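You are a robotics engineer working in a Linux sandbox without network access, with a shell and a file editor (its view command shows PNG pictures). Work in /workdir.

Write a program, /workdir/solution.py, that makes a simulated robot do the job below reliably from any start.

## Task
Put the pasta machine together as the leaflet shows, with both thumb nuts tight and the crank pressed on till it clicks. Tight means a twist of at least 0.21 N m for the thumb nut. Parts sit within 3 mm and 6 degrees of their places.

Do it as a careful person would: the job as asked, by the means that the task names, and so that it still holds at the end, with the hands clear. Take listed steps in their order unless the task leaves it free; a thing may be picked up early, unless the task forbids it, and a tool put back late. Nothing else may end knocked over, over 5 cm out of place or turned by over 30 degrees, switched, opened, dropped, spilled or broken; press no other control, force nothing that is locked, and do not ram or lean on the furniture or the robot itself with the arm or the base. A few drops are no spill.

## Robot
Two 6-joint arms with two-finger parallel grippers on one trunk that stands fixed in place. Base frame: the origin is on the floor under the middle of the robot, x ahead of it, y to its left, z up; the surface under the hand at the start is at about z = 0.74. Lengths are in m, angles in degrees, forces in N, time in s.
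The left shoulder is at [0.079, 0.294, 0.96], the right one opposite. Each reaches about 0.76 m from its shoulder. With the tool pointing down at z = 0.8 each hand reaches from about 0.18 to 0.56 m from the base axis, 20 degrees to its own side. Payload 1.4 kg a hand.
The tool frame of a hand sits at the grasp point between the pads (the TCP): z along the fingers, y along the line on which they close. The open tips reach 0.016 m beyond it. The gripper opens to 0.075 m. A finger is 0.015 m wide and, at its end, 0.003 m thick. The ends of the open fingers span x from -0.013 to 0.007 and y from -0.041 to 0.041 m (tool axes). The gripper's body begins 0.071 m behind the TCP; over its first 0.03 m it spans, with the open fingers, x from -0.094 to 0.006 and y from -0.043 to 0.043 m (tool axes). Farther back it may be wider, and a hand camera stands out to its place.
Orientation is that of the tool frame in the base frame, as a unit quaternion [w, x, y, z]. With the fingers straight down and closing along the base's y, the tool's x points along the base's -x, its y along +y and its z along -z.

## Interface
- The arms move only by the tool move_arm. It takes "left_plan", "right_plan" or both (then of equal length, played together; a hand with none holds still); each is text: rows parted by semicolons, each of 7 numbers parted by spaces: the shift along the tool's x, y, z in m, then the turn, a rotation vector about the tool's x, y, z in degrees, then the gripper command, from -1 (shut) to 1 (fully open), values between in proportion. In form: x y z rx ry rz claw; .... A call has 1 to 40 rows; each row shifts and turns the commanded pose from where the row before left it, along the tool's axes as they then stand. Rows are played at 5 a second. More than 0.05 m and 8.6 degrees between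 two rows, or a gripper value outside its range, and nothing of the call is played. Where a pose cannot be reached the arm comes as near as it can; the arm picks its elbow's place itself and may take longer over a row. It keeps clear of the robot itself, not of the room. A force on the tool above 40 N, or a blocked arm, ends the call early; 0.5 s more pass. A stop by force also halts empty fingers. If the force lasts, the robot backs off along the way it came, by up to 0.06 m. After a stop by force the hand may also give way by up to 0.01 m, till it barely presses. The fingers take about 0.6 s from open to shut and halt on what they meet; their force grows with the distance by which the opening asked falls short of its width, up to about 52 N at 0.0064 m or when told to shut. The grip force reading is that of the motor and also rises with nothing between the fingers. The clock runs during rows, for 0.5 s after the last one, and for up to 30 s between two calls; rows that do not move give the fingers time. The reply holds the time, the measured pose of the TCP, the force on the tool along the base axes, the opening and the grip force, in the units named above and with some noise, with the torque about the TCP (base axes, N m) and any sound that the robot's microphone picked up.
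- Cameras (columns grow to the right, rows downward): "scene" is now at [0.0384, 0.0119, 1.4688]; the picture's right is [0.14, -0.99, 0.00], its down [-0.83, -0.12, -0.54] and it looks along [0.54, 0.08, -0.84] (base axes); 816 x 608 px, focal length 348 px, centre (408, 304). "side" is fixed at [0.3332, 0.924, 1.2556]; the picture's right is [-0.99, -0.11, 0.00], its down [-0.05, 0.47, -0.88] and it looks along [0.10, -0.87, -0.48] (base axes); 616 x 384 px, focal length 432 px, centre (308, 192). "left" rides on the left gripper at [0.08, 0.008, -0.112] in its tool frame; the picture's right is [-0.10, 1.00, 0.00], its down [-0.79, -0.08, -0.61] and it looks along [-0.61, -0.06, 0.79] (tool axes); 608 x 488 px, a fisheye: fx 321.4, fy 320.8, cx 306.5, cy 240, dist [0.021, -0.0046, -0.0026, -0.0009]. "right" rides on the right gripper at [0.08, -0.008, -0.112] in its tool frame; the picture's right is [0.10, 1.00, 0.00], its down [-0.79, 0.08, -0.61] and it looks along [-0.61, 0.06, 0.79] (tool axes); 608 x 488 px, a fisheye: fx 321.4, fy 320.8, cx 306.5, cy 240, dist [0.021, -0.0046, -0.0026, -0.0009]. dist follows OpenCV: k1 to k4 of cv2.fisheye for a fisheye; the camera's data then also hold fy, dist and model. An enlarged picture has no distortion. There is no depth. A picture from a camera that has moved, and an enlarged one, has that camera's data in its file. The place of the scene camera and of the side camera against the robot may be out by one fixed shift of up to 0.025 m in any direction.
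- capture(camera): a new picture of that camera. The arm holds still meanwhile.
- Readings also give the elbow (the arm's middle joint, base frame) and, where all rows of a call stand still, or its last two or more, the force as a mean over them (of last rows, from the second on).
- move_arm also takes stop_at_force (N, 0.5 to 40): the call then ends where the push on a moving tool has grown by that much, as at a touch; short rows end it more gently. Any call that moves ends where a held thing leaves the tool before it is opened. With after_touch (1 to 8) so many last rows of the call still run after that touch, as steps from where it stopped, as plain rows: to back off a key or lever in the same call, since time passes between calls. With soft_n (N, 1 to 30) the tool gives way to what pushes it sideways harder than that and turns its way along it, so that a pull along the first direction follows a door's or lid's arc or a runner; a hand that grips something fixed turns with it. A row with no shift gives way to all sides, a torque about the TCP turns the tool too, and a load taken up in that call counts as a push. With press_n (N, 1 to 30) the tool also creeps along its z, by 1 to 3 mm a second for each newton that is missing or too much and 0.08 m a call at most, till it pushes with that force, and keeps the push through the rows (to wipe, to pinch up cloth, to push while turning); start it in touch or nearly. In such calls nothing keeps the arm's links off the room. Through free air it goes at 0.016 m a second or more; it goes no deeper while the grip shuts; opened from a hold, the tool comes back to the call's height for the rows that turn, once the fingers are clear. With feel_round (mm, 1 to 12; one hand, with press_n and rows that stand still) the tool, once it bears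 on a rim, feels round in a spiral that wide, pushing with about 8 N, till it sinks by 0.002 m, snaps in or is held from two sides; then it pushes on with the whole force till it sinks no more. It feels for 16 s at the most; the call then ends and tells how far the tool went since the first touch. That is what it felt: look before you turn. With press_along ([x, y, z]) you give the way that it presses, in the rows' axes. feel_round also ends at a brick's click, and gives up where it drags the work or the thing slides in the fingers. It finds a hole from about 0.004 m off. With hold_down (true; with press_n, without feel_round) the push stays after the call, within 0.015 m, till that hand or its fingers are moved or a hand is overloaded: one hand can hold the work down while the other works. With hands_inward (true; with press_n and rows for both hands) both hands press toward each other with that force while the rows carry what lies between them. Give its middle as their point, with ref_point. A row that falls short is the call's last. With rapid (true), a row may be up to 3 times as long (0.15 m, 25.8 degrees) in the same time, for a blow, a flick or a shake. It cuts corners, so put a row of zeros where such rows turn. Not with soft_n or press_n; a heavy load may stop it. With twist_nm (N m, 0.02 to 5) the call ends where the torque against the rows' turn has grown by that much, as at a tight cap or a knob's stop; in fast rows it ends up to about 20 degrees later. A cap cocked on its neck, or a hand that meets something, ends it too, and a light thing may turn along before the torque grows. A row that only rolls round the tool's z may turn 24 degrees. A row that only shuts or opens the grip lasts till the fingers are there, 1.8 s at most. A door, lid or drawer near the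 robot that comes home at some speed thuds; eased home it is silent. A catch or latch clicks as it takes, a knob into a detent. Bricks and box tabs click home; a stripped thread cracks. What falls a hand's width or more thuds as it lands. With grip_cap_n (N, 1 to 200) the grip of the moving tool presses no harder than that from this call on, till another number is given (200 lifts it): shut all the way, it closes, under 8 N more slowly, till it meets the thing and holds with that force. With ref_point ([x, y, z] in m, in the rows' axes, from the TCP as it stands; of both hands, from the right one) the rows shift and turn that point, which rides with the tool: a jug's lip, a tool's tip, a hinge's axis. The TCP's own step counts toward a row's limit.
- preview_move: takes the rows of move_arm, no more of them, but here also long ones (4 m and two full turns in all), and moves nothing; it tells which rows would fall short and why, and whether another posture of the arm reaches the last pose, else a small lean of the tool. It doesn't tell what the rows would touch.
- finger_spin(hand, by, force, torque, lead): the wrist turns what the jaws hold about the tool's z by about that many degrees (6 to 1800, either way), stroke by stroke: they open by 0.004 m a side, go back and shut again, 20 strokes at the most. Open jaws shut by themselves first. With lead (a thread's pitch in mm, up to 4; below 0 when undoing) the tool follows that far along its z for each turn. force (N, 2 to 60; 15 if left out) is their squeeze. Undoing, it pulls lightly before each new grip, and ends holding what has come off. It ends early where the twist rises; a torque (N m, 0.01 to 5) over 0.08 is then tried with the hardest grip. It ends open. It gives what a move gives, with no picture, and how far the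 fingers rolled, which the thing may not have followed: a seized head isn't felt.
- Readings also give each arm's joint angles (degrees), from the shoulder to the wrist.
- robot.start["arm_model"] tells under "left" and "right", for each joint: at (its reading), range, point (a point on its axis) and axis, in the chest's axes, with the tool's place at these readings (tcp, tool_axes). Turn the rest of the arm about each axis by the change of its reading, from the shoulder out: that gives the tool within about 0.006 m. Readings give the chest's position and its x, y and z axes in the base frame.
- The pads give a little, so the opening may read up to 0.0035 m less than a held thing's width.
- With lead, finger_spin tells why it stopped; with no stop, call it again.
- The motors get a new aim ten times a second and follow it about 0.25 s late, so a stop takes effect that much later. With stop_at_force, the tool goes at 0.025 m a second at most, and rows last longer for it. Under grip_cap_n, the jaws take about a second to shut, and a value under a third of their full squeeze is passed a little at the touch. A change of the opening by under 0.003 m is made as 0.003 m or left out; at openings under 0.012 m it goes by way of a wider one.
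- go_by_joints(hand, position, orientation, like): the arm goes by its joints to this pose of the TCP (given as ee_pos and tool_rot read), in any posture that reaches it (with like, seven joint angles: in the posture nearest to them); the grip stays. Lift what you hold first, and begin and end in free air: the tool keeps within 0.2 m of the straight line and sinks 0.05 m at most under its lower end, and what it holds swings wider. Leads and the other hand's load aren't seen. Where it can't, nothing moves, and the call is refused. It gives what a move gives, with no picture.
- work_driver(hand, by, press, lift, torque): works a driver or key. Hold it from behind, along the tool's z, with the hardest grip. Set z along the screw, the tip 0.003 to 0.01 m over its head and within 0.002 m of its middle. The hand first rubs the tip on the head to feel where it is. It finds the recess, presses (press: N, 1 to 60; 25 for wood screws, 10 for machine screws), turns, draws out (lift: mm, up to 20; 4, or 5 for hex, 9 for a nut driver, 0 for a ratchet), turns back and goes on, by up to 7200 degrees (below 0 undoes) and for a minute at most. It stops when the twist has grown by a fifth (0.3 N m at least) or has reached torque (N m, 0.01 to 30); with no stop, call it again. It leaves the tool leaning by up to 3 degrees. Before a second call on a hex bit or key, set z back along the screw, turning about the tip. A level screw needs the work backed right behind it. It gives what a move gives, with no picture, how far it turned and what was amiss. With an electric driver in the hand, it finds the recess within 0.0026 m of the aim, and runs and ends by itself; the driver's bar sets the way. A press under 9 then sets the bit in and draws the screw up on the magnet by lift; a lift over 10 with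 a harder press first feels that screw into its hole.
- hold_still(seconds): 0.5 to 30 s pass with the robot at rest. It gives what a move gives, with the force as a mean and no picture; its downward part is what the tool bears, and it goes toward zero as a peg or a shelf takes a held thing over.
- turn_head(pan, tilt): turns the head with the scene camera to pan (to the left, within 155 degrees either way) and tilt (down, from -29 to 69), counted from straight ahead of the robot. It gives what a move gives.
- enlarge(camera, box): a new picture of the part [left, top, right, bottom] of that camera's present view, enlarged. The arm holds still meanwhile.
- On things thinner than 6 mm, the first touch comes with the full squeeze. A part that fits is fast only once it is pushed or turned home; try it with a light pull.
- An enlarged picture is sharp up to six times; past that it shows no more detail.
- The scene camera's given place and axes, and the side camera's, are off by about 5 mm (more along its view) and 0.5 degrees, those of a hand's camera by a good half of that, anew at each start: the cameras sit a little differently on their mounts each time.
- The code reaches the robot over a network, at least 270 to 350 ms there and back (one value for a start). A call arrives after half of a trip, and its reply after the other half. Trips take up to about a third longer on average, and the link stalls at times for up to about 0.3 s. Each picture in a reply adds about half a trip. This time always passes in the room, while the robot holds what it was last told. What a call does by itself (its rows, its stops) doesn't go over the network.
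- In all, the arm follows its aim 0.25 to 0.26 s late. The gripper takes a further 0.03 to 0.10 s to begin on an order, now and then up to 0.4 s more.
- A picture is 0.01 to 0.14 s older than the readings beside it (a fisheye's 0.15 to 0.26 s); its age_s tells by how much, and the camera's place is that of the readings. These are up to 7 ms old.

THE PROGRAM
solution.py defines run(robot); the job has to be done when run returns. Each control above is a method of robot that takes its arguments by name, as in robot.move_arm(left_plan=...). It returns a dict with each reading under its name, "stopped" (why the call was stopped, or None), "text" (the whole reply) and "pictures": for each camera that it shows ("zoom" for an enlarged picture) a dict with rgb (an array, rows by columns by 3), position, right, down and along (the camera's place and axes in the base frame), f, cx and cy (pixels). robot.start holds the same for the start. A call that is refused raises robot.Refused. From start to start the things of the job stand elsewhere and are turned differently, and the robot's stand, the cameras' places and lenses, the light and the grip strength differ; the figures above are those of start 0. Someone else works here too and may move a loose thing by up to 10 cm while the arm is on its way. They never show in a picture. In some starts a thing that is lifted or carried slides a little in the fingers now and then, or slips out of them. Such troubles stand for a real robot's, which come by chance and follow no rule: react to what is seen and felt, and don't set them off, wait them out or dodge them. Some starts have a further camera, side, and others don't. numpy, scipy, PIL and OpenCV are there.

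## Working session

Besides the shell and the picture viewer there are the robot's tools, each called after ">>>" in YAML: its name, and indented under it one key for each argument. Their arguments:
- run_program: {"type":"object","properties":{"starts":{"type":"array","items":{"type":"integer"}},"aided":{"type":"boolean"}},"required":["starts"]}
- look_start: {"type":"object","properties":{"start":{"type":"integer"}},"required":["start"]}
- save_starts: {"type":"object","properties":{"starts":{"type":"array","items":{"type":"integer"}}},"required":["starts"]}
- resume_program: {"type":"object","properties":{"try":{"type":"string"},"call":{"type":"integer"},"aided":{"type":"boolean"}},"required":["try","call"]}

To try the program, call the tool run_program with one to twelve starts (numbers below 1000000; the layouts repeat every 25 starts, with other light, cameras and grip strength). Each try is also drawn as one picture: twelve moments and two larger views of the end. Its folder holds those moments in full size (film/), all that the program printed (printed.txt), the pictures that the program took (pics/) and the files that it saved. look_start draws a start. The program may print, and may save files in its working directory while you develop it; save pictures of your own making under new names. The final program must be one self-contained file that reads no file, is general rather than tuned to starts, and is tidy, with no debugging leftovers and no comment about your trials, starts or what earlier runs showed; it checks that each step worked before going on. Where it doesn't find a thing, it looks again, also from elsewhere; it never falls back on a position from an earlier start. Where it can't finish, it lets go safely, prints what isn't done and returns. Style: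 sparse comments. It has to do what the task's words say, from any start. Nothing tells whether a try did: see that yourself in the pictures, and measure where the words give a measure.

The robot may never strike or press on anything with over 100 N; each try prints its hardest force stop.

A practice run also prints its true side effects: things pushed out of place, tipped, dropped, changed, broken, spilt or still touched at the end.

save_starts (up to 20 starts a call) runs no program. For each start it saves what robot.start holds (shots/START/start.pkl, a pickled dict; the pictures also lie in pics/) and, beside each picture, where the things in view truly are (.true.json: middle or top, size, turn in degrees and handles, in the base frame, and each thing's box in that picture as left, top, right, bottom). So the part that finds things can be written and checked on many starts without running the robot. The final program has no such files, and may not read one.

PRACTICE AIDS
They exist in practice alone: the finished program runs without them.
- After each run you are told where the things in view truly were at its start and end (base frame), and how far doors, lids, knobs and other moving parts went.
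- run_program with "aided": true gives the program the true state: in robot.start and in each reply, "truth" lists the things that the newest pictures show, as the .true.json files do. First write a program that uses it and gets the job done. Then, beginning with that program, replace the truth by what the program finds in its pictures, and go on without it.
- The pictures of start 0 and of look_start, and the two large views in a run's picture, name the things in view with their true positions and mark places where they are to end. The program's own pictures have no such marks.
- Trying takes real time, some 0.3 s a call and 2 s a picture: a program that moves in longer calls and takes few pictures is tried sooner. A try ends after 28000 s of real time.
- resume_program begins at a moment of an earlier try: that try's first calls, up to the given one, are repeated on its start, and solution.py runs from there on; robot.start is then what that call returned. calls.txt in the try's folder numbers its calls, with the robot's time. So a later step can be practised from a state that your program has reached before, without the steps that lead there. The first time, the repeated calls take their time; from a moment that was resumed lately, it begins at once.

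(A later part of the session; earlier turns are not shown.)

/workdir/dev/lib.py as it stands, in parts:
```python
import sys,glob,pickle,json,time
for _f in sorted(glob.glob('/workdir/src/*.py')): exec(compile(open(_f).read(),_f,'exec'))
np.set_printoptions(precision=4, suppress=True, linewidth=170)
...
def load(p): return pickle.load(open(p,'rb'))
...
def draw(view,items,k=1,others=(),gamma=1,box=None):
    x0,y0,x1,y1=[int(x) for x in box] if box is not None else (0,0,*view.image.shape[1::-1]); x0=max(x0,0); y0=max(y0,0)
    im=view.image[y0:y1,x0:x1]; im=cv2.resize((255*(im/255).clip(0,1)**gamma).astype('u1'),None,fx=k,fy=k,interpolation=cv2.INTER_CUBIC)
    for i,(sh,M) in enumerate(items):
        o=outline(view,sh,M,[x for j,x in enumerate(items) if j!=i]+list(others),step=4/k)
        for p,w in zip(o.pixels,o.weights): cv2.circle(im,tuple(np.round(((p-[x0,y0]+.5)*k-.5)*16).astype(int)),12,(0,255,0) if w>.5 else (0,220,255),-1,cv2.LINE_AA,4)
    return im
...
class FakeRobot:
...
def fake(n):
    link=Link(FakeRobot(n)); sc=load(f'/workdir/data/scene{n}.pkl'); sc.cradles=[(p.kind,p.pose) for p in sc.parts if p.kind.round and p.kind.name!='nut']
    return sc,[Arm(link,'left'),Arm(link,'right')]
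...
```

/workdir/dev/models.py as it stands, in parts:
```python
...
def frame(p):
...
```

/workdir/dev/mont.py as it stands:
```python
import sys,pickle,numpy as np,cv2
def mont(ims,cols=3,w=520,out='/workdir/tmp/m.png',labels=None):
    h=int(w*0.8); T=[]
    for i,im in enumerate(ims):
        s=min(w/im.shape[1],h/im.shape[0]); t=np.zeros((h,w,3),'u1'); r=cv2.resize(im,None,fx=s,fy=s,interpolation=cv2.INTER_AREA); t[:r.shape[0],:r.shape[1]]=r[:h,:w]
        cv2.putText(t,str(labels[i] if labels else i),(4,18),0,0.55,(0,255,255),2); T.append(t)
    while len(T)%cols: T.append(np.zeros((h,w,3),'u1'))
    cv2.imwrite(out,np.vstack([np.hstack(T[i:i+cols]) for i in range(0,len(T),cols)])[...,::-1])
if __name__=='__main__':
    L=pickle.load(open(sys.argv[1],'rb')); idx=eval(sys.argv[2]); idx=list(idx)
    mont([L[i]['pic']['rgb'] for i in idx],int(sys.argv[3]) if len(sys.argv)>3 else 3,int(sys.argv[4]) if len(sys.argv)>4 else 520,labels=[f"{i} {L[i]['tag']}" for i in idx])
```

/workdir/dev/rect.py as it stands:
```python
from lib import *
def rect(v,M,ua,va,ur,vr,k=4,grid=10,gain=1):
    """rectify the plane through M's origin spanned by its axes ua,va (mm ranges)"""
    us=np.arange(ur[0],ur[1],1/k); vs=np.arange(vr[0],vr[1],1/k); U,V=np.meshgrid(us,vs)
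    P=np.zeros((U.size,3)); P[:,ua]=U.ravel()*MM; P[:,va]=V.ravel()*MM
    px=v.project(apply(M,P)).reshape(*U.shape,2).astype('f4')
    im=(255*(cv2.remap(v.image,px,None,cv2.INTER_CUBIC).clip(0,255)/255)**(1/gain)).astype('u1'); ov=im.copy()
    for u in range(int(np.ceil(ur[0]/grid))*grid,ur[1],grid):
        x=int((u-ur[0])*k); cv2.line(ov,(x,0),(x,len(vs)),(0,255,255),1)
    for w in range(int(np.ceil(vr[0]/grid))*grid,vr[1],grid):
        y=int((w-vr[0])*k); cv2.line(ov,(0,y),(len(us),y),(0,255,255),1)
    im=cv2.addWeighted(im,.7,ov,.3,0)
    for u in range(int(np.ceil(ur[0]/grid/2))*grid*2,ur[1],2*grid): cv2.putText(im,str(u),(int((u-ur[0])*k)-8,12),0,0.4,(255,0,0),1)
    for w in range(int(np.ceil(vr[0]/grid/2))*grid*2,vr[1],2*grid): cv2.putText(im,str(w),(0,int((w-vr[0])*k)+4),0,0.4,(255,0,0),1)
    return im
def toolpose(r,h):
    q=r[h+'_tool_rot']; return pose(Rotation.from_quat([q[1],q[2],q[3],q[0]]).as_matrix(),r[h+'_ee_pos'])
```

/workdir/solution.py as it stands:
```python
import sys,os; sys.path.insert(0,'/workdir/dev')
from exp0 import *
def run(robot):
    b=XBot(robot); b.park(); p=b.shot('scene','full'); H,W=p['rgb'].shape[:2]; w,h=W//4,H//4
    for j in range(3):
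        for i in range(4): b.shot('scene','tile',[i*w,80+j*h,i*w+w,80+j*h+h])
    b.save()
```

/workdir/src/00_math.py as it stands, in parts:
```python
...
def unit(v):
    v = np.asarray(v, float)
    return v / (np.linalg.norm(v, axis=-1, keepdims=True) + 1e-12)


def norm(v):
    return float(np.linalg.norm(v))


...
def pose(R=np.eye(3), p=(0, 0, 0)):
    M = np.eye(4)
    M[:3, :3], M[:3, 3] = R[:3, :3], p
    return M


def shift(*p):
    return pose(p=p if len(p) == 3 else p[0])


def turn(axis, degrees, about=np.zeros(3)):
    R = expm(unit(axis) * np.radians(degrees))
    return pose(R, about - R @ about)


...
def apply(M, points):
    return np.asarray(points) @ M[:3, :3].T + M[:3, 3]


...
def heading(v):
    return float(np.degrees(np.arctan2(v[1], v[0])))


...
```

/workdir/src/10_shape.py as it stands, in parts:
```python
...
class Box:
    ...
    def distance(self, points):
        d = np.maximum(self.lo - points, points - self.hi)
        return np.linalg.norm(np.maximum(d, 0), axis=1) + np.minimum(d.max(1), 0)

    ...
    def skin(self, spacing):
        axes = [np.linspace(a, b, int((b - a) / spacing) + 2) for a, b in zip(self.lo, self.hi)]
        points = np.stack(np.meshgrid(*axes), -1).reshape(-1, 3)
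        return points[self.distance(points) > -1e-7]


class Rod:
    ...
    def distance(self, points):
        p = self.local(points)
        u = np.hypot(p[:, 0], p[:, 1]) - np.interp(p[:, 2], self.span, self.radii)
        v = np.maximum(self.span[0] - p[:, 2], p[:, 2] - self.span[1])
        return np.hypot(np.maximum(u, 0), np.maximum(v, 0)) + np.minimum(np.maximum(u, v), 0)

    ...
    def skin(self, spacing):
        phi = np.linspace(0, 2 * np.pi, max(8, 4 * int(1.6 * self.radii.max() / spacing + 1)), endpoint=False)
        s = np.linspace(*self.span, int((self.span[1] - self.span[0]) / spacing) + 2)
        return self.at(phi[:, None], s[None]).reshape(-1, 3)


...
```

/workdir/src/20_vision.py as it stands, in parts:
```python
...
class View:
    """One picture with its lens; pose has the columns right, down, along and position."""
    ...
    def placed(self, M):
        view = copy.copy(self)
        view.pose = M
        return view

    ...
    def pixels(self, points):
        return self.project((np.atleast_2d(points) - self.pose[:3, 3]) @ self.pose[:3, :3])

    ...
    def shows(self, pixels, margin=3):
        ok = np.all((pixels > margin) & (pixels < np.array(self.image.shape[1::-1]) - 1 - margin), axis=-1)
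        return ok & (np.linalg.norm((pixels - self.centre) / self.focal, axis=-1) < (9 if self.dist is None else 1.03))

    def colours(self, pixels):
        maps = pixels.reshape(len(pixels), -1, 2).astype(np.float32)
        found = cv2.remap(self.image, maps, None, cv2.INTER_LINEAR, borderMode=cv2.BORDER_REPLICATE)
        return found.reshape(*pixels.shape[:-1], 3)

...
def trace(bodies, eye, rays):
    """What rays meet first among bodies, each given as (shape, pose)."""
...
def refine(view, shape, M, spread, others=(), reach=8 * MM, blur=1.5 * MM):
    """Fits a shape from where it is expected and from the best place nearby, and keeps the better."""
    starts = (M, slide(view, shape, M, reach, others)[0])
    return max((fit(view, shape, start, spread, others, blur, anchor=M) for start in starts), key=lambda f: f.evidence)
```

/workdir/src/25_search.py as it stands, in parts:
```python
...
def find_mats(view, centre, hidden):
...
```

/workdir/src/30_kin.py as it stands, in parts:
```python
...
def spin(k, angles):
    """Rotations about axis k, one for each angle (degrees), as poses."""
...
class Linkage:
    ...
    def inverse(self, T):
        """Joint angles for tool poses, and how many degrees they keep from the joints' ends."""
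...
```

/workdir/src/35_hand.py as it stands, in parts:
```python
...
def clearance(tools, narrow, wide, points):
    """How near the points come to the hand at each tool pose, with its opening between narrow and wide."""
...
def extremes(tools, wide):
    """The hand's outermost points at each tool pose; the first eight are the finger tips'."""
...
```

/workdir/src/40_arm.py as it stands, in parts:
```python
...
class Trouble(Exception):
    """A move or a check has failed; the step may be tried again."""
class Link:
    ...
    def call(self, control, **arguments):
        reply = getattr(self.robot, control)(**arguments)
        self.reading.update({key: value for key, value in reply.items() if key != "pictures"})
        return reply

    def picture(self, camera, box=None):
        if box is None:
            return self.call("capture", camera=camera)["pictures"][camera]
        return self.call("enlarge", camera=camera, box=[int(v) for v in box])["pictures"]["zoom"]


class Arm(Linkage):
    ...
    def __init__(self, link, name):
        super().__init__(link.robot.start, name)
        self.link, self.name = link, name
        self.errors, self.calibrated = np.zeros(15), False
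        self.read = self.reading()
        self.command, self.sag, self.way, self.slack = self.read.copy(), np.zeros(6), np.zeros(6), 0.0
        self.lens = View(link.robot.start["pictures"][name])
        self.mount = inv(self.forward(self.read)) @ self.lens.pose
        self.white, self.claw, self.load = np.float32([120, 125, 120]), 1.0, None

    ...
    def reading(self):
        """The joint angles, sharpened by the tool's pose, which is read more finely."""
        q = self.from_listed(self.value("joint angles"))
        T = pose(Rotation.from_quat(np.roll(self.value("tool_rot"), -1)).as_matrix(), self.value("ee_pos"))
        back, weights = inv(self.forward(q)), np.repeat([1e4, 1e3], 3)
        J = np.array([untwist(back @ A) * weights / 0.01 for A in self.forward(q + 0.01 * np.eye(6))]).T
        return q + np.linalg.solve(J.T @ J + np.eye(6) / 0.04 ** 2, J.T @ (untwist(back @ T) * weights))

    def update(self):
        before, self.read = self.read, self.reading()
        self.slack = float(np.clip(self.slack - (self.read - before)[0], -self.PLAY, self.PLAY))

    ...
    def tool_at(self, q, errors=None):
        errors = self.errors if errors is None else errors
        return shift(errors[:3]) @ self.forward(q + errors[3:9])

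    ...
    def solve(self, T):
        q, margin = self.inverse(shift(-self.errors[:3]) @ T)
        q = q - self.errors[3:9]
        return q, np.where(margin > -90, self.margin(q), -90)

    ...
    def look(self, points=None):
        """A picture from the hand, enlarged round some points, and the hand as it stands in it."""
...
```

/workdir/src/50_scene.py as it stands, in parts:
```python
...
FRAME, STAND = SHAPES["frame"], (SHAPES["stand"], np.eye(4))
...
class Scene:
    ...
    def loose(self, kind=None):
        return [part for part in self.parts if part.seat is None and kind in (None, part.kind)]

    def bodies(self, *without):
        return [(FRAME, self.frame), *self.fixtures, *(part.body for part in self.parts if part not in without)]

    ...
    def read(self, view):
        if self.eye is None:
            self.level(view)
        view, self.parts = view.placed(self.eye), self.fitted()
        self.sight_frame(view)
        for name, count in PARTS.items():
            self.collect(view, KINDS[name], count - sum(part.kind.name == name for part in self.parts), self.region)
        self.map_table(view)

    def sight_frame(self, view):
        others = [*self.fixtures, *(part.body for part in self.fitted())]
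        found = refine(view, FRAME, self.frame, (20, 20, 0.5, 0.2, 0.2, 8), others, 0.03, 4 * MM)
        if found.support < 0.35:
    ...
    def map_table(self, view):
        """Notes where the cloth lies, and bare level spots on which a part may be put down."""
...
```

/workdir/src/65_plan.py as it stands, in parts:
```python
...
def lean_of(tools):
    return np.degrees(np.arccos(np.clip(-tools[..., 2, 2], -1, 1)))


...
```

View /workdir/tmp/m.png

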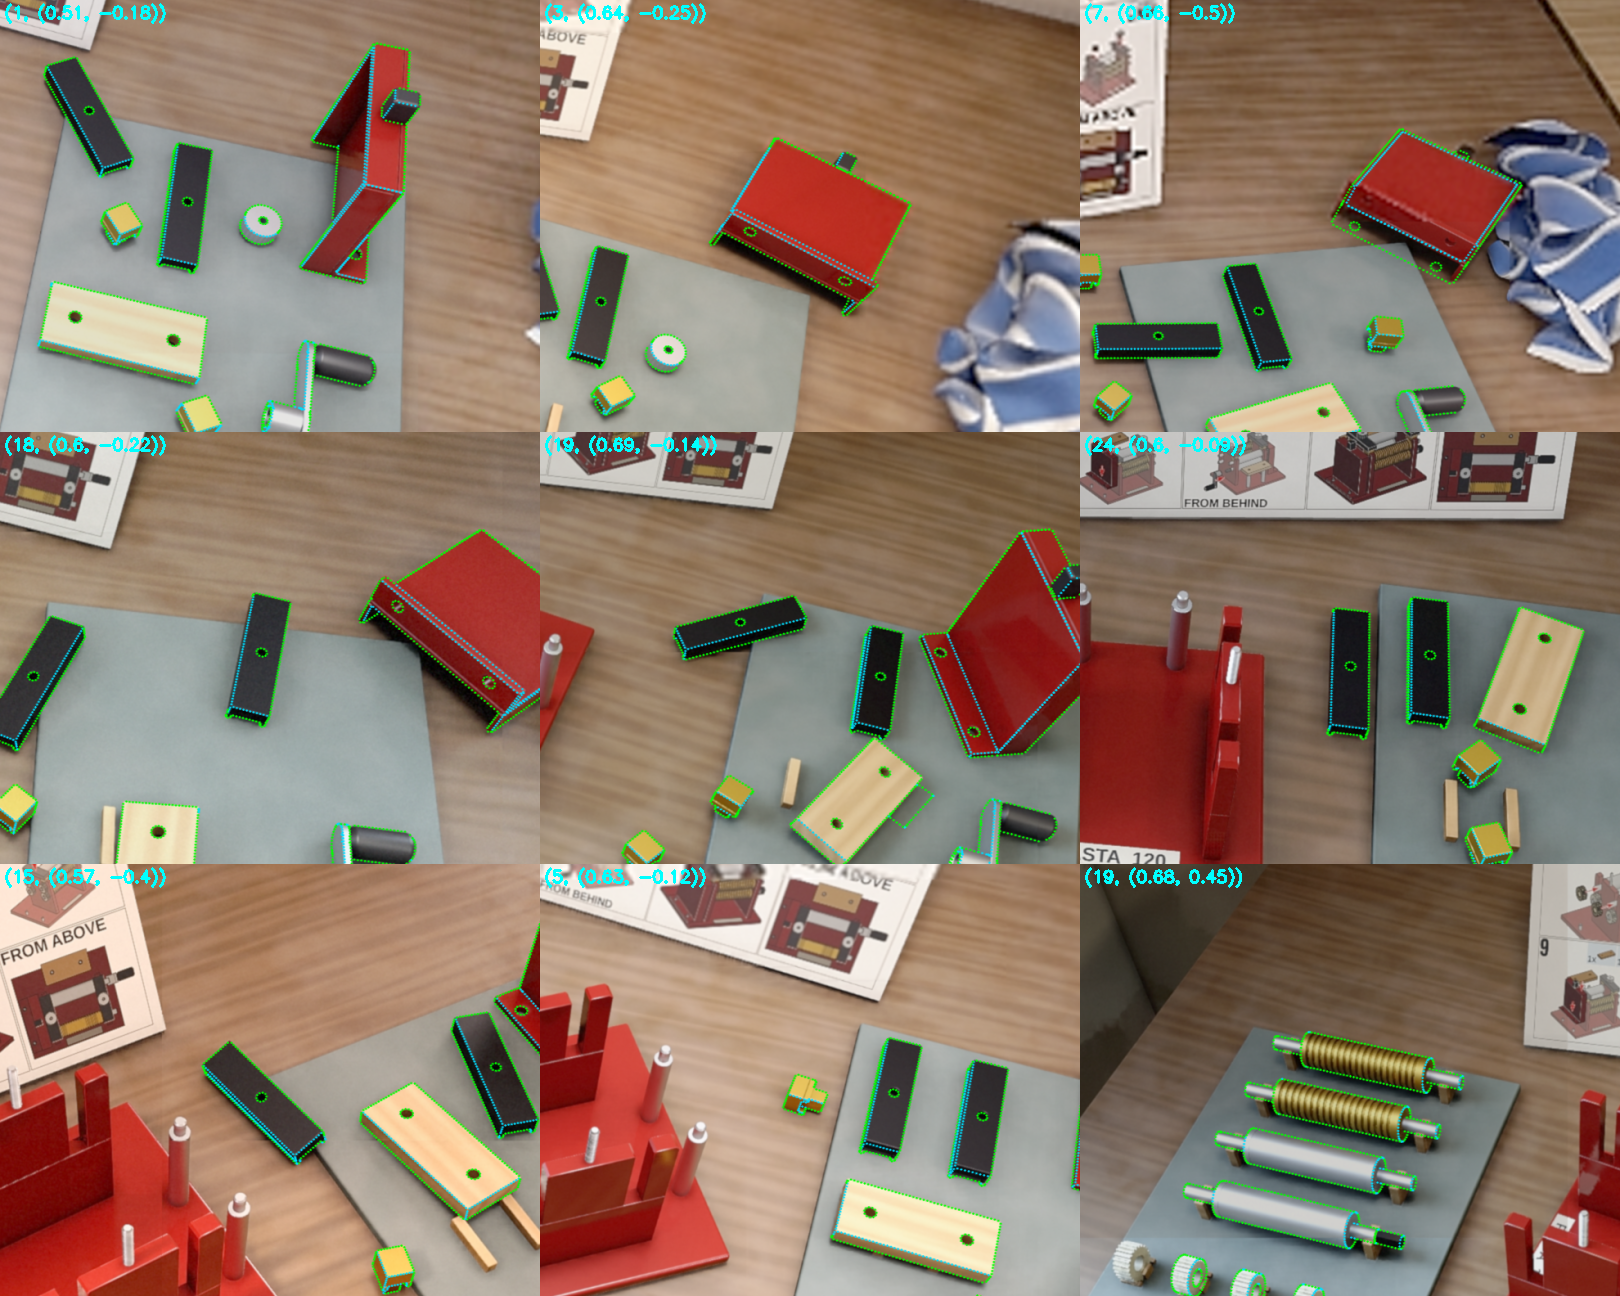

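```bash
cd /workdir
head -12 runs/012_start6/calls.txt | cut -c1-200; python3 - <<'E'
import pickle
s=pickle.load(open('/workdir/shots/0/start.pkl','rb')); print(s.keys()); print({k:v for k,v in s['pictures']['left'].items() if k!='rgb'})
E
cat dev/fit_finger.py; cat dev/base0.py | sed -n 1,40p
```

```text
1 1.3 s move_arm
2 2.4 s move_arm
3 3.4 s move_arm
4 4.5 s move_arm
5 5.7 s move_arm
6 6.8 s move_arm
7 7.8 s move_arm
8 8.9 s move_arm
9 9.9 s move_arm
10 11.0 s move_arm
11 12.1 s move_arm
12 13.2 s move_arm
dict_keys(['stopped', 'text', 'time', 'left_ee_pos', 'left_tool_rot', 'left_ft_force', 'left_ft_torque', 'left_finger_gap', 'left_finger_force', 'left_joint angles', 'left_elbow', 'right_ee_pos', 'right_tool_rot', 'right_ft_force', 'right_ft_torque', 'right_finger_gap', 'right_finger_force', 'right_joint angles', 'right_elbow', 'chest position', 'chest axes', 'head pan, tilt', 'pictures', 'arm_model'])
{'position': array([0.2584, 0.215 , 1.0976]), 'right': array([0.096 , 0.9954, 0.0046]), 'down': array([ 0.7827, -0.0783,  0.6175]), 'along': array([ 0.615 , -0.0557, -0.7866]), 'f': 321.4, 'cx': 306.5, 'cy': 240.0, 'fy': 320.8, 'dist': array([ 0.021 , -0.0046, -0.0026, -0.0009]), 'model': 'fisheye', 'age_s': 0.196}
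from shapefit import *
from rect import toolpose
def make(p):
    S=[]
    for s in(-1,1):
        y=lambda a,b:(s*(37.5+a),s*(37.5+b))
        rings=[((p['a0'],p['x0']),y(0,p['t0']),16),((p['a1'],p['x1']),y(p['i1'],p['t1']),p['z1']),((p['a2'],p['x2']),y(p['i2'],p['t2']),p['z2']),((p['a3'],p['x2']),y(p['i2'],p['t3']),p['z3'])]
        S+=[Taper(a,b,HAND) for a,b in zip(rings,rings[1:])]
    return Shape(S)
body=Shape([Box((-94,9),(-43,43),(-101,-71),HAND),Box((-94,9),(-60,60),(-78,-62),HAND)])
par=dict(a0=-6,x0=6.5,t0=3,a1=-27,x1=6.5,i1=0.3,t1=7,z1=-10,a2=-62,x2=6.5,i2=2,t2=21,z2=-47,a3=-94,t3=21,z3=-62)
obs=[];M0=[]
for s in range(25):
    r=load(f'shots/{s}/start.pkl')
    for h in('left','right'):
        v=View(r['pictures'][h]); M=inv(v.pose)@toolpose(r,h); M0.append(M); M=slide(v,make(par),M,24,2); obs.append([[v],M])
for sg in(5,4,3,3,2,2): sup=step(make,par,obs,[],sg,tsig=(0.01,1e-4))
for sg in(3,3,2,2,2,1.5,1.5,1.2,1,1,1,1,1,1): sup=step(make,par,obs,[k for k in par if k not in('x0','a3')],sg,psig=1,tsig=(0.01,1e-4 if sg>1.2 else 1e-3))
print(sup); pp(par)
D=np.array([untwist(inv(a)@o[1]) for a,o in zip(M0,obs)]); print(np.median(D,0)*1e3,D.std(0)*1e3)
show(make,par,obs[:2],2,760)
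import numpy as np, pickle, cv2, time
from scipy.spatial.transform import Rotation as Rot
np.set_printoptions(precision=4, suppress=True, linewidth=170)
def rv(v): return cv2.Rodrigues(np.asarray(v,float))[0]
def logR(R): return Rot.from_matrix(R).as_rotvec()
def T(R=np.eye(3),p=(0,0,0)):
    M=np.eye(4); M[:3,:3]=R; M[:3,3]=p; return M
def inv(M): return T(M[:3,:3].T,-M[:3,:3].T@M[:3,3])
def Rz(d): return rv([0,0,np.radians(d)])
def Ry(d): return rv([0,np.radians(d),0])
def Rx(d): return rv([np.radians(d),0,0])
DOWN=np.diag([-1.,1,-1])
def pose(r,h):
    q=r[h+'_tool_rot']; return T(Rot.from_quat([q[1],q[2],q[3],q[0]]).as_matrix(),r[h+'_ee_pos'])
J=[0,1,3,4,5,6]
class Kin:
    def __init__(s,m,chest=(0,0,0.96)):
        s.q0=np.radians(np.array(m['at'])[J]); s.rng=np.radians(np.array(m['range'])[J])
        s.pt=np.array(m['point'])[J]+chest; a=np.array(m['axis'])[J]; s.ax=a/np.linalg.norm(a,axis=1)[:,None]
        u,_,vt=np.linalg.svd(np.array(m['tool_axes']).T)
        s.M=T(u@vt,np.array(m['tcp'])+chest)
    def fk(s,q,jac=False):
        A=np.eye(4); W=[];P=[]
        for i in range(6):
            W.append(A[:3,:3]@s.ax[i]); P.append(A[:3,:3]@s.pt[i]+A[:3,3])
            R=rv(s.ax[i]*(q[i]-s.q0[i])); A=A@T(R,s.pt[i]-R@s.pt[i])
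        A=A@s.M
        if not jac: return A
        W=np.array(W);P=np.array(P)
        return A,np.vstack([np.cross(W,A[:3,3]-P).T,W.T])
    def ik(s,G,q):
        q=np.array(q,float)
        for _ in range(60):
            A,Jm=s.fk(q,True); e=np.r_[G[:3,3]-A[:3,3],logR(G[:3,:3]@A[:3,:3].T)]
            if np.abs(e).max()<1e-5: break
            w=np.array([1,1,1,.2,.2,.2]); Jw=Jm*w[:,None]
            d=np.linalg.solve(Jw.T@Jw+1e-5*np.eye(6),Jw.T@(e*w)); d*=min(1,.3/np.abs(d).max())
            q=np.clip(q+d,s.rng[:,0],s.rng[:,1])
        return q,np.linalg.norm(e[:3]),np.degrees(np.linalg.norm(e[3:]))
def joints(r,h): return np.radians(np.array(r[h+'_joint angles'])[J])
```

```bash
cd /workdir; df -h . | tail -1; cat > src/70_moves.py <<'E'
# ---------------------------------------------------------------- getting about

Load = namedtuple("Load", "part pose width")


class Mover:
    """Both arms in the scene: free ways, parking, and calibration on the frame."""

    def __init__(self, robot):
        self.link, self.scene = Link(robot), Scene()
        self.arms = [Arm(self.link, "left"), Arm(self.link, "right")]
        self.pan = robot.start["head pan, tilt"][0]

    def rooms(self, arm, path, points):
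        """How far the hand and its load keep from things along a path."""
        tools = arm.tool_at(path)
        points = points[np.all(np.abs(points - tools[:, :3, 3].mean(0)) < np.ptp(tools[:, :3, 3], axis=0) + 0.25, axis=1)]
        room = clearance(tools, arm.opening, arm.opening, points)
        lowest = extremes(tools, arm.opening)[..., 2].min(1)
        if arm.load:
            shape, poses = arm.load.part.kind.shape, tools @ arm.load.pose
            for i, M in enumerate(poses):
                near = points[np.linalg.norm(points - apply(M, shape.middle), axis=1) < shape.size / 2 + 0.03]
                room[i] = min(room[i], shape.distance(apply(inv(M), near)).min(initial=1))
                lowest[i] = min(lowest[i], apply(M, shape.skin(10 * MM))[:, 2].min())
        return np.minimum(room, lowest - MAT_Z)

    def way(self, arm, goal):
        """A path by joints, raised at either end as far as it takes to pass over things."""
        start, held = arm.q, [arm.load.part] if arm.load else []
        points = self.scene.points(arm.base, *held, near=0, far=1.2)
        ends = self.rooms(arm, np.array([start, goal]), points)
        places = arm.tool_at(np.array([start, goal]))[:, :3, 3]
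        wanted, best = 0.022 if arm.calibrated else 0.028, (-np.inf, None)
        for rises in sorted(itertools.product((0, 4, 9, 15, 23, 33), repeat=2), key=lambda r: sum(r) + max(r) / 9):
            knots = [start, *(np.clip(q + rise * np.array([0, -1, 0, 1, 0, 0]), arm.low + 3, arm.high - 3) if rise else q
                              for q, rise in zip((start, goal), rises)), goal]
            path = np.vstack([np.linspace(a, b, int(np.abs((b - a) * [3, 3, 2, 1.2, 1, 1]).max() / 6) + 2)[1:]
                              for a, b in zip(knots, knots[1:])])
            offs = np.linalg.norm(arm.tool_at(path)[:, None, :3, 3] - places, axis=2)
            spare = (self.rooms(arm, path, points) - np.minimum(wanted, (ends - 2 * MM + 0.15 * offs).min(1))).min()
            if spare > best[0]:
                best = (spare, [knots[i] for i in (1, 2, 3) if i == 3 or rises[i - 1]])
            if spare > 0:
                break
        if best[0] < -0.012:
            raise Trouble(f"no free way for the {arm.name} arm")
        return best[1]

    def travel(self, arm, goal, within=6 * MM):
        for other in self.arms:
            if other is not arm:
                self.park(other)
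        arm.run(self.way(arm, goal), within)

    def park(self, arm):
        side = 1 if arm.name == "left" else -1
        goal = arm.inverse(shift(*arm.base[:2], 0.99) @ turn(Z, side * 95 + self.pan) @ shift(0.24 * X) @ turn(Y, 180))[0]
        if np.abs(goal - arm.q).max() > 8:
            arm.run(self.way(arm, goal), 0.03)

    def survey(self):
        for arm in self.arms:
            self.park(arm)
        if self.scene.frame is None:
            self.find_bench()
        self.scene.survey(self.link)

    def find_bench(self):
        tilt = self.link.reading["head pan, tilt"][1]
        for pan in (0, 0, -20, 20, -45, 45):
            if pan:
                self.link.call("turn_head", pan=self.pan + pan, tilt=tilt)
            if self.scene.find_bench(self.link.picture("scene")):
                self.pan += pan
                return
        raise Trouble("the frame and the mats were not found")

    def frame_views(self, arm, count):
        """Postures, as unlike each other as may be, from which the hand's camera sees the frame."""
        random, middle, n = np.random.default_rng(0), apply(self.scene.frame, FRAME.middle), 6000
        toward = unit(np.c_[random.uniform(-1.3, 1.3, (n, 2)), -np.ones(n)])
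        distances = random.uniform(0.23, 0.42, n)
        right = unit(np.cross(random.normal(size=(n, 3)), toward))
        cameras = np.tile(np.eye(4), (n, 1, 1))
        cameras[:, :3] = np.stack([right, np.cross(toward, right), toward, middle - toward * distances[:, None]], -1)
        tools = cameras @ spin(0, random.uniform(-28, -12, n)) @ spin(1, random.uniform(-15, 15, n)) @ inv(arm.mount)
        q, margins = arm.solve(tools)
        good = (margins > 12) & (extremes(tools, FULL_GAP)[..., 2].min(1) > TABLE_Z + 0.21) & (lean_of(tools) < 60)
        q, chosen = q[good], []
        near = np.exp(-8 * distances[good])
        for _ in range(count if len(q) >= count else 0):
            apart = [np.linalg.norm((q - other) * [2, 1.5, 1.5, 1, 1.3, 0.6], axis=1) for other in chosen]
            chosen.append(q[np.argmax(near * (np.min(apart, 0) if apart else 1 / (9 + lean_of(tools[good]))))])
        return chosen[:1] + sorted(chosen[1:], key=lambda q: q[5])

    def sight(self, arm, view, hand, reach):
        """The frame's pose as a picture from the hand shows it."""
        scene = self.scene
        others = [hand, *(part.body for part in scene.parts if norm(part.middle - scene.frame[:3, 3]) < 0.3)]
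        spread = np.repeat([reach / MM, reach / MM / 5], 3)
        found = refine(view, FRAME, scene.frame, spread, others, reach, max(reach / 9, 1.5 * MM))
        return fit(view, FRAME, found.pose, spread, others, MM, anchor=scene.frame) if reach > 0.012 else found

    def calibrate(self, arm):
        scene, sights = self.scene, []
        for q in self.frame_views(arm, 8):
            self.travel(arm, q, 0.02)
            self.link.call("hold_still", seconds=0.5)
            if not sights:
                self.balance(arm)
            view, hand = arm.look(apply(scene.frame, FRAME.corners))
            found = self.sight(arm, view, hand, 0.045 if len(sights) < 4 else 0.015)
            show("cal", view, [(FRAME, found.pose)], [hand], found.support, gap(found.pose, scene.frame))  #dev
            if found.support > 0.4:
                sights.append((arm.q, inv(view.pose) @ found.pose))
                misses = arm.calibrate(sights, FRAME, scene.frame)
        arm.calibrated = len(sights) >= 5 and np.median(np.linalg.norm(misses, axis=1)) < 4
        note("calibrated", arm.name, len(sights), arm.errors[:3] / MM, arm.errors[3:9], arm.errors[9:] / MM, sights and np.linalg.norm(misses, axis=1))  #dev

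    def balance(self, arm):
        """Takes the colour of the mats as the hand's camera shows it."""
        view, hand = arm.look()
        grid = np.stack(np.meshgrid(np.linspace(-0.14, 0.14, 24), np.linspace(-0.1, 0.1, 18), [9 * MM]), -1).reshape(-1, 3)
        points, eye = np.vstack([apply(M, grid) for M in self.scene.mats]), view.pose[:3, 3]
        seen = view.shows(view.pixels(points)) & (trace([hand, *self.scene.bodies()], eye, unit(points - eye))[3] < 0)
        arm.white = np.median(view.colours(view.pixels(points[seen])), 0) if seen.sum() > 60 else self.scene.white
        note("white", arm.white, self.scene.white, seen.sum())  #dev
E
python3 - <<'E'
s=open('/workdir/src/50_scene.py').read()
s=s.replace("""        return [(FRAME, self.frame), *self.fixtures, *(part.body for part in self.parts if part not in without)]""","""        frame = [] if self.frame is None else [(FRAME, self.frame)]
        return [*frame, *self.fixtures, *(part.body for part in self.parts if part not in without)]""")
s=s.replace("""        self.map_table(view)

    def sight_frame""","""        self.map_table(view)
        self.cradles = self.cradles or [(part.kind, part.pose) for part in self.parts if part.kind.lift]
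        show_survey(self, view)  #dev

    def sight_frame""")
open('/workdir/src/50_scene.py','w').write(s)
s=open('/workdir/dev/lib.py').read()
s=s.replace("for _f in sorted","def note(*a,**k): pass\nshow=show_survey=mark=note\nfor _f in sorted",1)
open('/workdir/dev/lib.py','w').write(s)
E
cat > dev/build.py <<'E'
import glob,sys,re
def source():
    s='\n\n'.join(open(f).read().rstrip('\n')+'\n' for f in sorted(glob.glob('/workdir/src/*.py')))
    return ''.join(l for l in s.splitlines(True) if not l.rstrip().endswith('#dev'))
if __name__=='__main__':
    if len(sys.argv)>1:   # dev build: python3 dev/build.py "main expr or file" [resume try] [call]
        main=open(sys.argv[1]).read() if sys.argv[1].endswith('.py') else 'def main(job): '+sys.argv[1]
        res=tuple(sys.argv[2:4]) or None
        open('/workdir/solution.py','w').write(f"import sys; sys.path.insert(0,'/workdir/dev')\nimport harness\nMAIN={main!r}\ndef run(robot): harness.run(robot,MAIN,{res!r})\n")
    else: open('/workdir/solution.py','w').write(source())
E
cat > dev/harness.py <<'E'
import os; os.environ.setdefault('OPENBLAS_NUM_THREADS','1'); os.environ.setdefault('OMP_NUM_THREADS','1')
import lib, traceback, resource
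from lib import *
cv2.setNumThreads(1)
S=dict(n=0,t=0,k=0); T0=time.time()
def fmt(x):
    if isinstance(x,(float,np.floating)): return f'{x:.4g}' if abs(x)<.1 else f'{x:.2f}'
    if isinstance(x,np.ndarray): return '['+' '.join(f'{v:.2f}' if isinstance(v,(float,np.floating)) else str(v) for v in x.ravel())+']'
    if isinstance(x,(tuple,list)): return '('+' '.join(map(fmt,x))+')'
    return str(x)
def note(*a): LOG.write(f"{S['n']} "+' '.join(map(fmt,a))+'\n'); LOG.flush()
def show(name,view,items,others=(),*a):
    note('SEE',name,*a); k=min(1.5,800/max(view.image.shape))
    cv2.imwrite(f"see/{S['n']:04d}_{name}.jpg",draw(view,items,k,others,.75)[...,::-1])
    pickle.dump(dict(pose=view.pose,white=view.white,items=items,others=list(others),pic=S.get('pic')),open(f"see/{S['n']:04d}_{name}.pkl",'wb'))
def show_survey(sc,v):
    note('SURVEY',sc.frame[:2,3]*1e3,heading(sc.frame[:3,0]),*[f'{p.kind.name[:4]}{p.merit:.2f}' for p in sc.loose()])
    im=draw(v,[p.body for p in sc.parts]+[(FRAME,sc.frame)],.75,sc.fixtures,.75); cv2.imwrite(f"see/{S['n']:04d}_survey.jpg",im[...,::-1])
def mark(job,label='',**k):
    note('MARK',label,f"t={S['t']:.0f} real={time.time()-T0:.0f} cpu={time.process_time():.0f}"); pickle.dump((job,k),open(f"ck/{S['n']}.pkl",'wb'))
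lib.note,lib.show,lib.show_survey,lib.mark=note,show,show_survey,mark
class Counting:
    def __init__(s,rb): s.rb=rb; s.start=rb.start; s.Refused=rb.Refused
    def __getattr__(s,name):
        f=getattr(s.rb,name)
        def g(**k):
            S['n']+=1
            try: r=f(**k)
            except s.rb.Refused as e: note('REFUSED',name,e); raise
            S['t']=r.get('time',S['t']); S['r']=r
            if r.get('pictures'): S['pic']={a:b for a,b in list(r['pictures'].values())[0].items() if a!='rgb'}; S['pic']['file']=(S['n'],list(r['pictures'])[0])
            RAW.write(f"{S['n']} {name} { {a:(b if not isinstance(b,str) else b.count(';')+1) for a,b in k.items()} } | "+' '.join(f'{a}={r[a]}' for a in r if a not in KNOWN and r[a] is not None)+'\n'); RAW.flush()
            return r
        return g
KNOWN={'text','pictures','arm_model','truth','chest position','chest axes','head pan, tilt'}|{f'{h}_{k}' for h in('left','right') for k in('ee_pos','tool_rot','ft_force','ft_torque','finger_gap','finger_force','joint angles','elbow')}
def run(robot,main,resume):
    global LOG,RAW
    for d in('see','ck'): os.makedirs(d,exist_ok=True)
    LOG=open('log.txt','w'); RAW=open('raw.txt','w'); rb=Counting(robot); copyreg.pickle(Counting,lambda c:(int,(0,))); extra={}
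    if resume:
        S['n']=int(resume[1]); job,extra=load(f'/workdir/runs/{resume[0]}/ck/{resume[1]}.pkl'); job.link.robot=rb
    else: job=getattr(lib,'Job',lib.Mover)(rb)
    g=dict(vars(lib)); g.update(extra); g['S']=S; exec(main,g)
    try: g['main'](job)
    except Exception: note(traceback.format_exc()); print(traceback.format_exc()[-700:])
    mark(job,'end'); note('mem',resource.getrusage(resource.RUSAGE_SELF).ru_maxrss//1024)
E
cat >> dev/lib.py <<'E'
def _view(d,shape):
    v=View.__new__(View); v.__dict__.update(d); v.image=np.broadcast_to(np.float32(0),shape); v.cache={}; return v
copyreg.pickle(View,lambda v:(_view,({k:x for k,x in vars(v).items() if k not in('image','cache')},v.image.shape)))
def rundir(k): return k if '/' in str(k) else sorted(glob.glob(f'/workdir/runs/{k}*'))[0]
def seen(run,n,name=''):
    """(view, record) of a logged fit"""
    d=rundir(run); rec=load(sorted(glob.glob(f'{d}/see/{n:04d}_{name}*.pkl'))[0]); f=rec['pic']['file']
    rgb=cv2.imread(f'{d}/pics/{f[0]:03d}_{f[1]}.png')[...,::-1]; return View({**rec['pic'],'rgb':rgb},rec['white']).placed(rec['pose']),rec
E
cat > dev/see.py <<'E'
import sys,glob,cv2
from mont import mont
# see.py run pattern[,pattern] cols w
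fs=[]
for run in sys.argv[1].split(','):
    d=sorted(glob.glob(f'/workdir/runs/{run}*'))[0]
    for p in sys.argv[2].split(','): fs+=sorted(glob.glob(f'{d}/see/{int(p):04d}_*.jpg' if p.isdigit() else f'{d}/see/*{p}*.jpg'))
fs=fs[:int(sys.argv[5])] if len(sys.argv)>5 else fs[:24]
mont([cv2.imread(f)[...,::-1] for f in fs],int(sys.argv[3]) if len(sys.argv)>3 else 4,int(sys.argv[4]) if len(sys.argv)>4 else 400,labels=[f.split('start')[-1].replace('/see/',':')[:-4] for f in fs])
E
python3 dev/build.py "job.survey(); mark(job,'survey'); [job.calibrate(a) for a in job.arms]"; cd dev; python3 - <<'E'
from lib import *
for n in (0,7,13):
    sc,arms=fake(n); m=Mover(FakeRobot(n)); m.scene=sc
    for a in m.arms:
        t=time.time(); V=m.frame_views(a,8); print(np.array(V).round(0).astype(int).tolist()); 
        for q in V[:2]: print(len(m.way(a,q)),end=' ')
        print(time.time()-t)
E
```

```text
/dev/vda        252G  3.4G   78G   5% /
[[-23, 22, -12, 70, 2, -87], [-25, -17, 43, 19, 2, -104], [-1, 10, 16, 26, -34, -70], [-28, 34, -29, 62, 5, -13], [-29, 17, -3, 46, -10, 15], [-6, 37, -34, 66, -37, 60], [-15, 0, 26, 22, -28, 92], [-56, 30, -11, 67, 37, 102]]
1 1 0.23563408851623535
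[[39, 34, -27, 57, 11, -39], [29, -12, 46, 1, 21, -90], [57, 29, -15, 61, -23, -82], [54, 7, 19, 18, -30, -24], [28, 40, -39, 57, 16, 58], [54, 36, -27, 49, -25, 58], [13, 31, -9, 56, 39, 98], [31, 22, -4, 34, 0, 101]]
1 1 0.31839537620544434
[[-50, 41, -42, 70, 13, -34], [-32, 29, -15, 72, -25, -104], [-31, -3, 32, 13, -13, -94], [-49, 18, -1, 41, 13, -36], [-31, 29, -16, 47, -27, 48], [-49, -2, 29, 14, -4, 68], [-66, 38, -30, 63, 20, 76], [-50, 17, -2, 52, 5, 101]]
1 1 0.024522781372070312
[[24, 8, 8, 66, -3, 95], [42, 26, -19, 72, -3, -99], [32, -11, 30, 36, 8, -89], [14, 23, -15, 72, 30, -45], [-4, 27, -5, 64, 45, 50], [44, -18, 36, 36, -21, 53], [49, 23, -11, 67, -33, 67], [3, -21, 46, 25, 24, 101]]
1 1 0.03801608085632324
[[-38, 23, -14, 74, 3, -35], [-27, 7, 15, 67, -25, -99], [-24, -27, 50, 22, -19, -88], [-75, 20, -7, 73, 42, -69], [-50, -5, 24, 39, 14, -37], [-27, 7, 12, 42, -29, 52], [-51, -27, 47, 21, -2, 66], [-72, 16, 2, 54, 22, 70]]
1 1 0.022878408432006836
[[57, 28, -21, 74, -5, -85], [78, 9, 16, 60, -32, -87], [31, -5, 23, 44, 22, -67], [43, -15, 33, 33, 4, 47], [10, -19, 46, 28, 37, 69], [13, 28, -6, 70, 37, 76], [69, -11, 28, 47, -34, 77], [55, 21, -11, 72, -22, 78]]
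1 2 0.03382396697998047
```

>>> run_program:
  starts: [0,4,23]

```text
start 0: the program ran to its end; ended at 19 s after 12 calls; force stops 0; side effects: none; picture: runs/014_start0/film.png
truly, at the start (base frame, m): pasta machine frame middle [0.523, 0.063, 0.823], turned -84.0 degrees; drive roller middle [0.452, 0.382, 0.769], turned 1.0 degrees; smooth roller middle [0.514, 0.39, 0.769], turned 1.0 degrees; grooved roller middle [0.576, 0.391, 0.769], turned 1.0 degrees; grooved roller middle [0.638, 0.392, 0.769], turned 1.0 degrees; gear middle [0.372, 0.493, 0.764], turned 1.0 degrees; gear middle [0.373, 0.441, 0.764], turned 1.0 degrees; gear middle [0.374, 0.389, 0.764], turned 1.0 degrees; gear middle [0.375, 0.337, 0.764], turned 1.0 degrees; bearing block middle [0.562, -0.267, 0.763], turned -104.0 degrees; bearing block middle [0.412, -0.158, 0.763], turned 140.0 degrees; bearing block middle [0.34, -0.199, 0.763], turned 123.0 degrees; bearing block middle [0.35, -0.097, 0.754], turned 16.0 degrees; keeper bar middle [0.611, -0.121, 0.756], turned -117.0 degrees; keeper bar middle [0.674, -0.321, 0.756], turned 156.0 degrees; feed table middle [0.482, -0.18, 0.763], turned -90.0 degrees
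truly, at the end (base frame, m): pasta machine frame middle [0.523, 0.063, 0.823], turned -84.0 degrees; drive roller middle [0.452, 0.382, 0.769], turned 1.0 degrees; smooth roller middle [0.514, 0.39, 0.769], turned 1.0 degrees; grooved roller middle [0.576, 0.391, 0.769], turned 1.0 degrees; grooved roller middle [0.638, 0.392, 0.769], turned 1.0 degrees; gear middle [0.372, 0.493, 0.764], turned 1.0 degrees; gear middle [0.373, 0.441, 0.764], turned 1.0 degrees; gear middle [0.374, 0.389, 0.764], turned 1.0 degrees; gear middle [0.375, 0.337, 0.764], turned 1.0 degrees; bearing block middle [0.562, -0.267, 0.763], turned -104.0 degrees; bearing block middle [0.412, -0.158, 0.763], turned 140.0 degrees; bearing block middle [0.34, -0.199, 0.763], turned 123.0 degrees; bearing block middle [0.35, -0.097, 0.754], turned 16.0 degrees; keeper bar middle [0.611, -0.121, 0.756], turned -117.0 degrees; keeper bar middle [0.674, -0.321, 0.756], turned 156.0 degrees; feed table middle [0.482, -0.18, 0.763], turned -90.0 degrees
Traceback (most recent call last):
  File "/workdir/dev/harness.py", line 44, in run
    try: g['main'](job)
         ~~~~~~~~~^^^^^
  File "<string>", line 1, in main
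  File "/workdir/src/70_moves.py", line 66, in survey
    self.find_bench()
    ~~~~~~~~~~~~~~~^^
  File "/workdir/src/70_moves.py", line 77, in find_bench
    raise Trouble("the frame and the mats were not found")
lib.Trouble: the frame and the mats were not found

start 4: the program ran to its end; ended at 20 s after 12 calls; force stops 0; side effects: none; picture: runs/014_start4/film.png
truly, at the start (base frame, m): pasta machine frame middle [0.378, 0.432, 0.823], turned -112.0 degrees; drive roller middle [0.055, 0.59, 0.769], turned 45.0 degrees; smooth roller middle [0.094, 0.639, 0.769], turned 45.0 degrees; grooved roller middle [0.138, 0.683, 0.769], turned 45.0 degrees; grooved roller middle [0.182, 0.727, 0.769], turned 45.0 degrees; gear middle [-0.079, 0.614, 0.764], turned 45.0 degrees; gear middle [-0.042, 0.577, 0.764], turned 45.0 degrees; gear middle [-0.005, 0.541, 0.764], turned 45.0 degrees; gear middle [0.031, 0.504, 0.764], turned 45.0 degrees; bearing block middle [0.449, 0.156, 0.763], turned 173.0 degrees; bearing block middle [0.408, 0.104, 0.763], turned -118.0 degrees; bearing block middle [0.632, 0.263, 0.763], turned -99.0 degrees; bearing block middle [0.402, 0.197, 0.763], turned -13.0 degrees; keeper bar middle [0.529, 0.324, 0.756], turned -45.0 degrees; keeper bar middle [0.577, 0.276, 0.756], turned -45.0 degrees; feed table middle [0.468, 0.214, 0.763], turned -45.0 degrees
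truly, at the end (base frame, m): pasta machine frame middle [0.378, 0.432, 0.823], turned -112.0 degrees; drive roller middle [0.055, 0.59, 0.769], turned 45.0 degrees; smooth roller middle [0.094, 0.639, 0.769], turned 45.0 degrees; grooved roller middle [0.138, 0.683, 0.769], turned 45.0 degrees; grooved roller middle [0.182, 0.727, 0.769], turned 45.0 degrees; gear middle [-0.079, 0.614, 0.764], turned 45.0 degrees; gear middle [-0.042, 0.577, 0.764], turned 45.0 degrees; gear middle [-0.005, 0.541, 0.764], turned 45.0 degrees; gear middle [0.031, 0.504, 0.764], turned 45.0 degrees; bearing block middle [0.449, 0.156, 0.763], turned 173.0 degrees; bearing block middle [0.408, 0.104, 0.763], turned -118.0 degrees; bearing block middle [0.632, 0.263, 0.763], turned -99.0 degrees; bearing block middle [0.402, 0.197, 0.763], turned -13.0 degrees; keeper bar middle [0.529, 0.324, 0.756], turned -45.0 degrees; keeper bar middle [0.577, 0.276, 0.756], turned -45.0 degrees; feed table middle [0.468, 0.214, 0.763], turned -45.0 degrees
Traceback (most recent call last):
  File "/workdir/dev/harness.py", line 44, in run
    try: g['main'](job)
         ~~~~~~~~~^^^^^
  File "<string>", line 1, in main
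  File "/workdir/src/70_moves.py", line 66, in survey
    self.find_bench()
    ~~~~~~~~~~~~~~~^^
  File "/workdir/src/70_moves.py", line 77, in find_bench
    raise Trouble("the frame and the mats were not found")
lib.Trouble: the frame and the mats were not found

start 23: the program ran to its end; ended at 21 s after 12 calls; force stops 0; side effects: none; picture: runs/014_start23/film.png
truly, at the start (base frame, m): pasta machine frame middle [0.36, 0.008, 0.823], turned 2.0 degrees; drive roller middle [0.356, 0.279, 0.769], turned 0.0 degrees; smooth roller middle [0.418, 0.285, 0.769], turned 0.0 degrees; grooved roller middle [0.48, 0.285, 0.769], turned 0.0 degrees; grooved roller middle [0.542, 0.285, 0.769], turned 0.0 degrees; gear middle [0.278, 0.39, 0.764], turned 0.0 degrees; gear middle [0.278, 0.338, 0.764], turned 0.0 degrees; gear middle [0.278, 0.286, 0.764], turned 0.0 degrees; gear middle [0.278, 0.234, 0.764], turned 0.0 degrees; bearing block middle [0.212, -0.372, 0.751], turned -87.0 degrees; bearing block middle [0.239, -0.273, 0.763], turned 154.0 degrees; bearing block middle [0.328, -0.195, 0.754], turned 91.0 degrees; bearing block middle [0.326, -0.38, 0.763], turned -164.0 degrees; keeper bar middle [0.528, -0.279, 0.756], turned -76.0 degrees; keeper bar middle [0.503, -0.331, 0.756], turned -86.0 degrees; feed table middle [0.381, -0.336, 0.762], turned -87.0 degrees
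truly, at the end (base frame, m): pasta machine frame middle [0.36, 0.008, 0.823], turned 2.0 degrees; drive roller middle [0.356, 0.279, 0.769], turned 0.0 degrees; smooth roller middle [0.418, 0.285, 0.769], turned 0.0 degrees; grooved roller middle [0.48, 0.285, 0.769], turned 0.0 degrees; grooved roller middle [0.542, 0.285, 0.769], turned 0.0 degrees; gear middle [0.278, 0.39, 0.764], turned 0.0 degrees; gear middle [0.278, 0.338, 0.764], turned 0.0 degrees; gear middle [0.278, 0.286, 0.764], turned 0.0 degrees; gear middle [0.278, 0.234, 0.764], turned 0.0 degrees; bearing block middle [0.212, -0.372, 0.751], turned -87.0 degrees; bearing block middle [0.239, -0.273, 0.763], turned 154.0 degrees; bearing block middle [0.328, -0.195, 0.754], turned 91.0 degrees; bearing block middle [0.326, -0.38, 0.763], turned -164.0 degrees; keeper bar middle [0.528, -0.279, 0.756], turned -76.0 degrees; keeper bar middle [0.503, -0.331, 0.756], turned -86.0 degrees; feed table middle [0.381, -0.336, 0.762], turned -87.0 degrees
Traceback (most recent call last):
  File "/workdir/dev/harness.py", line 44, in run
    try: g['main'](job)
         ~~~~~~~~~^^^^^
  File "<string>", line 1, in main
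  File "/workdir/src/70_moves.py", line 66, in survey
    self.find_bench()
    ~~~~~~~~~~~~~~~^^
  File "/workdir/src/70_moves.py", line 77, in find_bench
    raise Trouble("the frame and the mats were not found")
lib.Trouble: the frame and the mats were not found
```

```bash
cd /workdir/dev; cat ../runs/014_start0/raw.txt; ls ../runs/014_start0/pics; python3 - <<'E'
from lib import *
def pic(run,f):
    d=json.load(open(f'{rundir(run)}/pics/{f}.json')); d['rgb']=cv2.imread(f'{rundir(run)}/pics/{f}.png')[...,::-1].copy(); return d
ims=[]
for s in (0,4,23):
    p=pic(f'014_start{s}','003_scene'); print({k:v for k,v in p.items() if k!='rgb'}); sc=Scene(); print(sc.find_bench(p)); v=View(p,sc.white)
    print([m[0] for m in find_mats(v,sc.frame[:2,3],sc.bodies())])
    ims.append(draw(v,sc.bodies()+[(SHAPES['mat'],M) for M in sc.mats]))
mont(ims,2,816)
E
```

```text
1 move_arm {'left_plan': 14} | time=3.6 left joints allow a turn about the tool's z of=[120.0, -120.0]
2 move_arm {'right_plan': 11} | time=6.7 right joints allow a turn about the tool's z of=[120.0, -120.0]
3 capture {'camera': 1} | taken=
4 capture {'camera': 1} | taken=
5 turn_head {'pan': -12.0, 'tilt': 57.2} | time=9.5
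6 capture {'camera': 1} | taken=
7 turn_head {'pan': 28.0, 'tilt': 57.2} | time=11.9
8 capture {'camera': 1} | taken=
9 turn_head {'pan': -37.0, 'tilt': 57.2} | time=14.9
10 capture {'camera': 1} | taken=
11 turn_head {'pan': 53.0, 'tilt': 57.2} | time=17.9
12 capture {'camera': 1} | taken=
000_left.json
000_left.png
000_right.json
000_right.png
000_scene.json
000_scene.png
000_side.json
000_side.png
004_scene.json
004_scene.png
005_scene.json
005_scene.png
007_scene.json
007_scene.png
009_scene.json
009_scene.png
011_scene.json
011_scene.png
013_scene.json
013_scene.pngTraceback (most recent call last):
  File "<stdin>", line 6, in <module>
  File "<stdin>", line 3, in pic
FileNotFoundError: [Errno 2] No such file or directory: '/workdir/runs/014_start0/pics/003_scene.json'
```

```bash
cd /workdir/dev; sed -i 's/{f\[0\]:03d}_/{f[0]+1:03d}_/' lib.py; cat >> lib.py <<'E'
def pic(run,n):
    f=glob.glob(f'{rundir(run)}/pics/{n+1:03d}_*.json')[0]; d=json.load(open(f)); d['rgb']=cv2.imread(f[:-4]+'png')[...,::-1].copy(); return d
E
python3 - <<'E'
from lib import *
ims=[]
for s in (0,4,23):
    p=pic(f'014_start{s}',3); print({k:v for k,v in p.items() if k!='rgb'}); sc=Scene(); print(sc.find_bench(p)); v=View(p,sc.white)
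    print([m[0] for m in find_mats(v,sc.frame[:2,3],sc.bodies())])
    ims.append(draw(v,sc.bodies()+[(SHAPES['mat'],M) for M in sc.mats]))
mont(ims,2,816)
E
```

```text
{'position': [0.0384, 0.0119, 1.4688], 'right': [0.1389, -0.9903, 0.0], 'down': [-0.8326, -0.1168, -0.5414], 'along': [0.5362, 0.0752, -0.8407], 'f': 348.4, 'cx': 408.0, 'cy': 304.0, 'age_s': 0.092}
FalseTraceback (most recent call last):
  File "<stdin>", line 5, in <module>
TypeError: 'NoneType' object is not subscriptable
```

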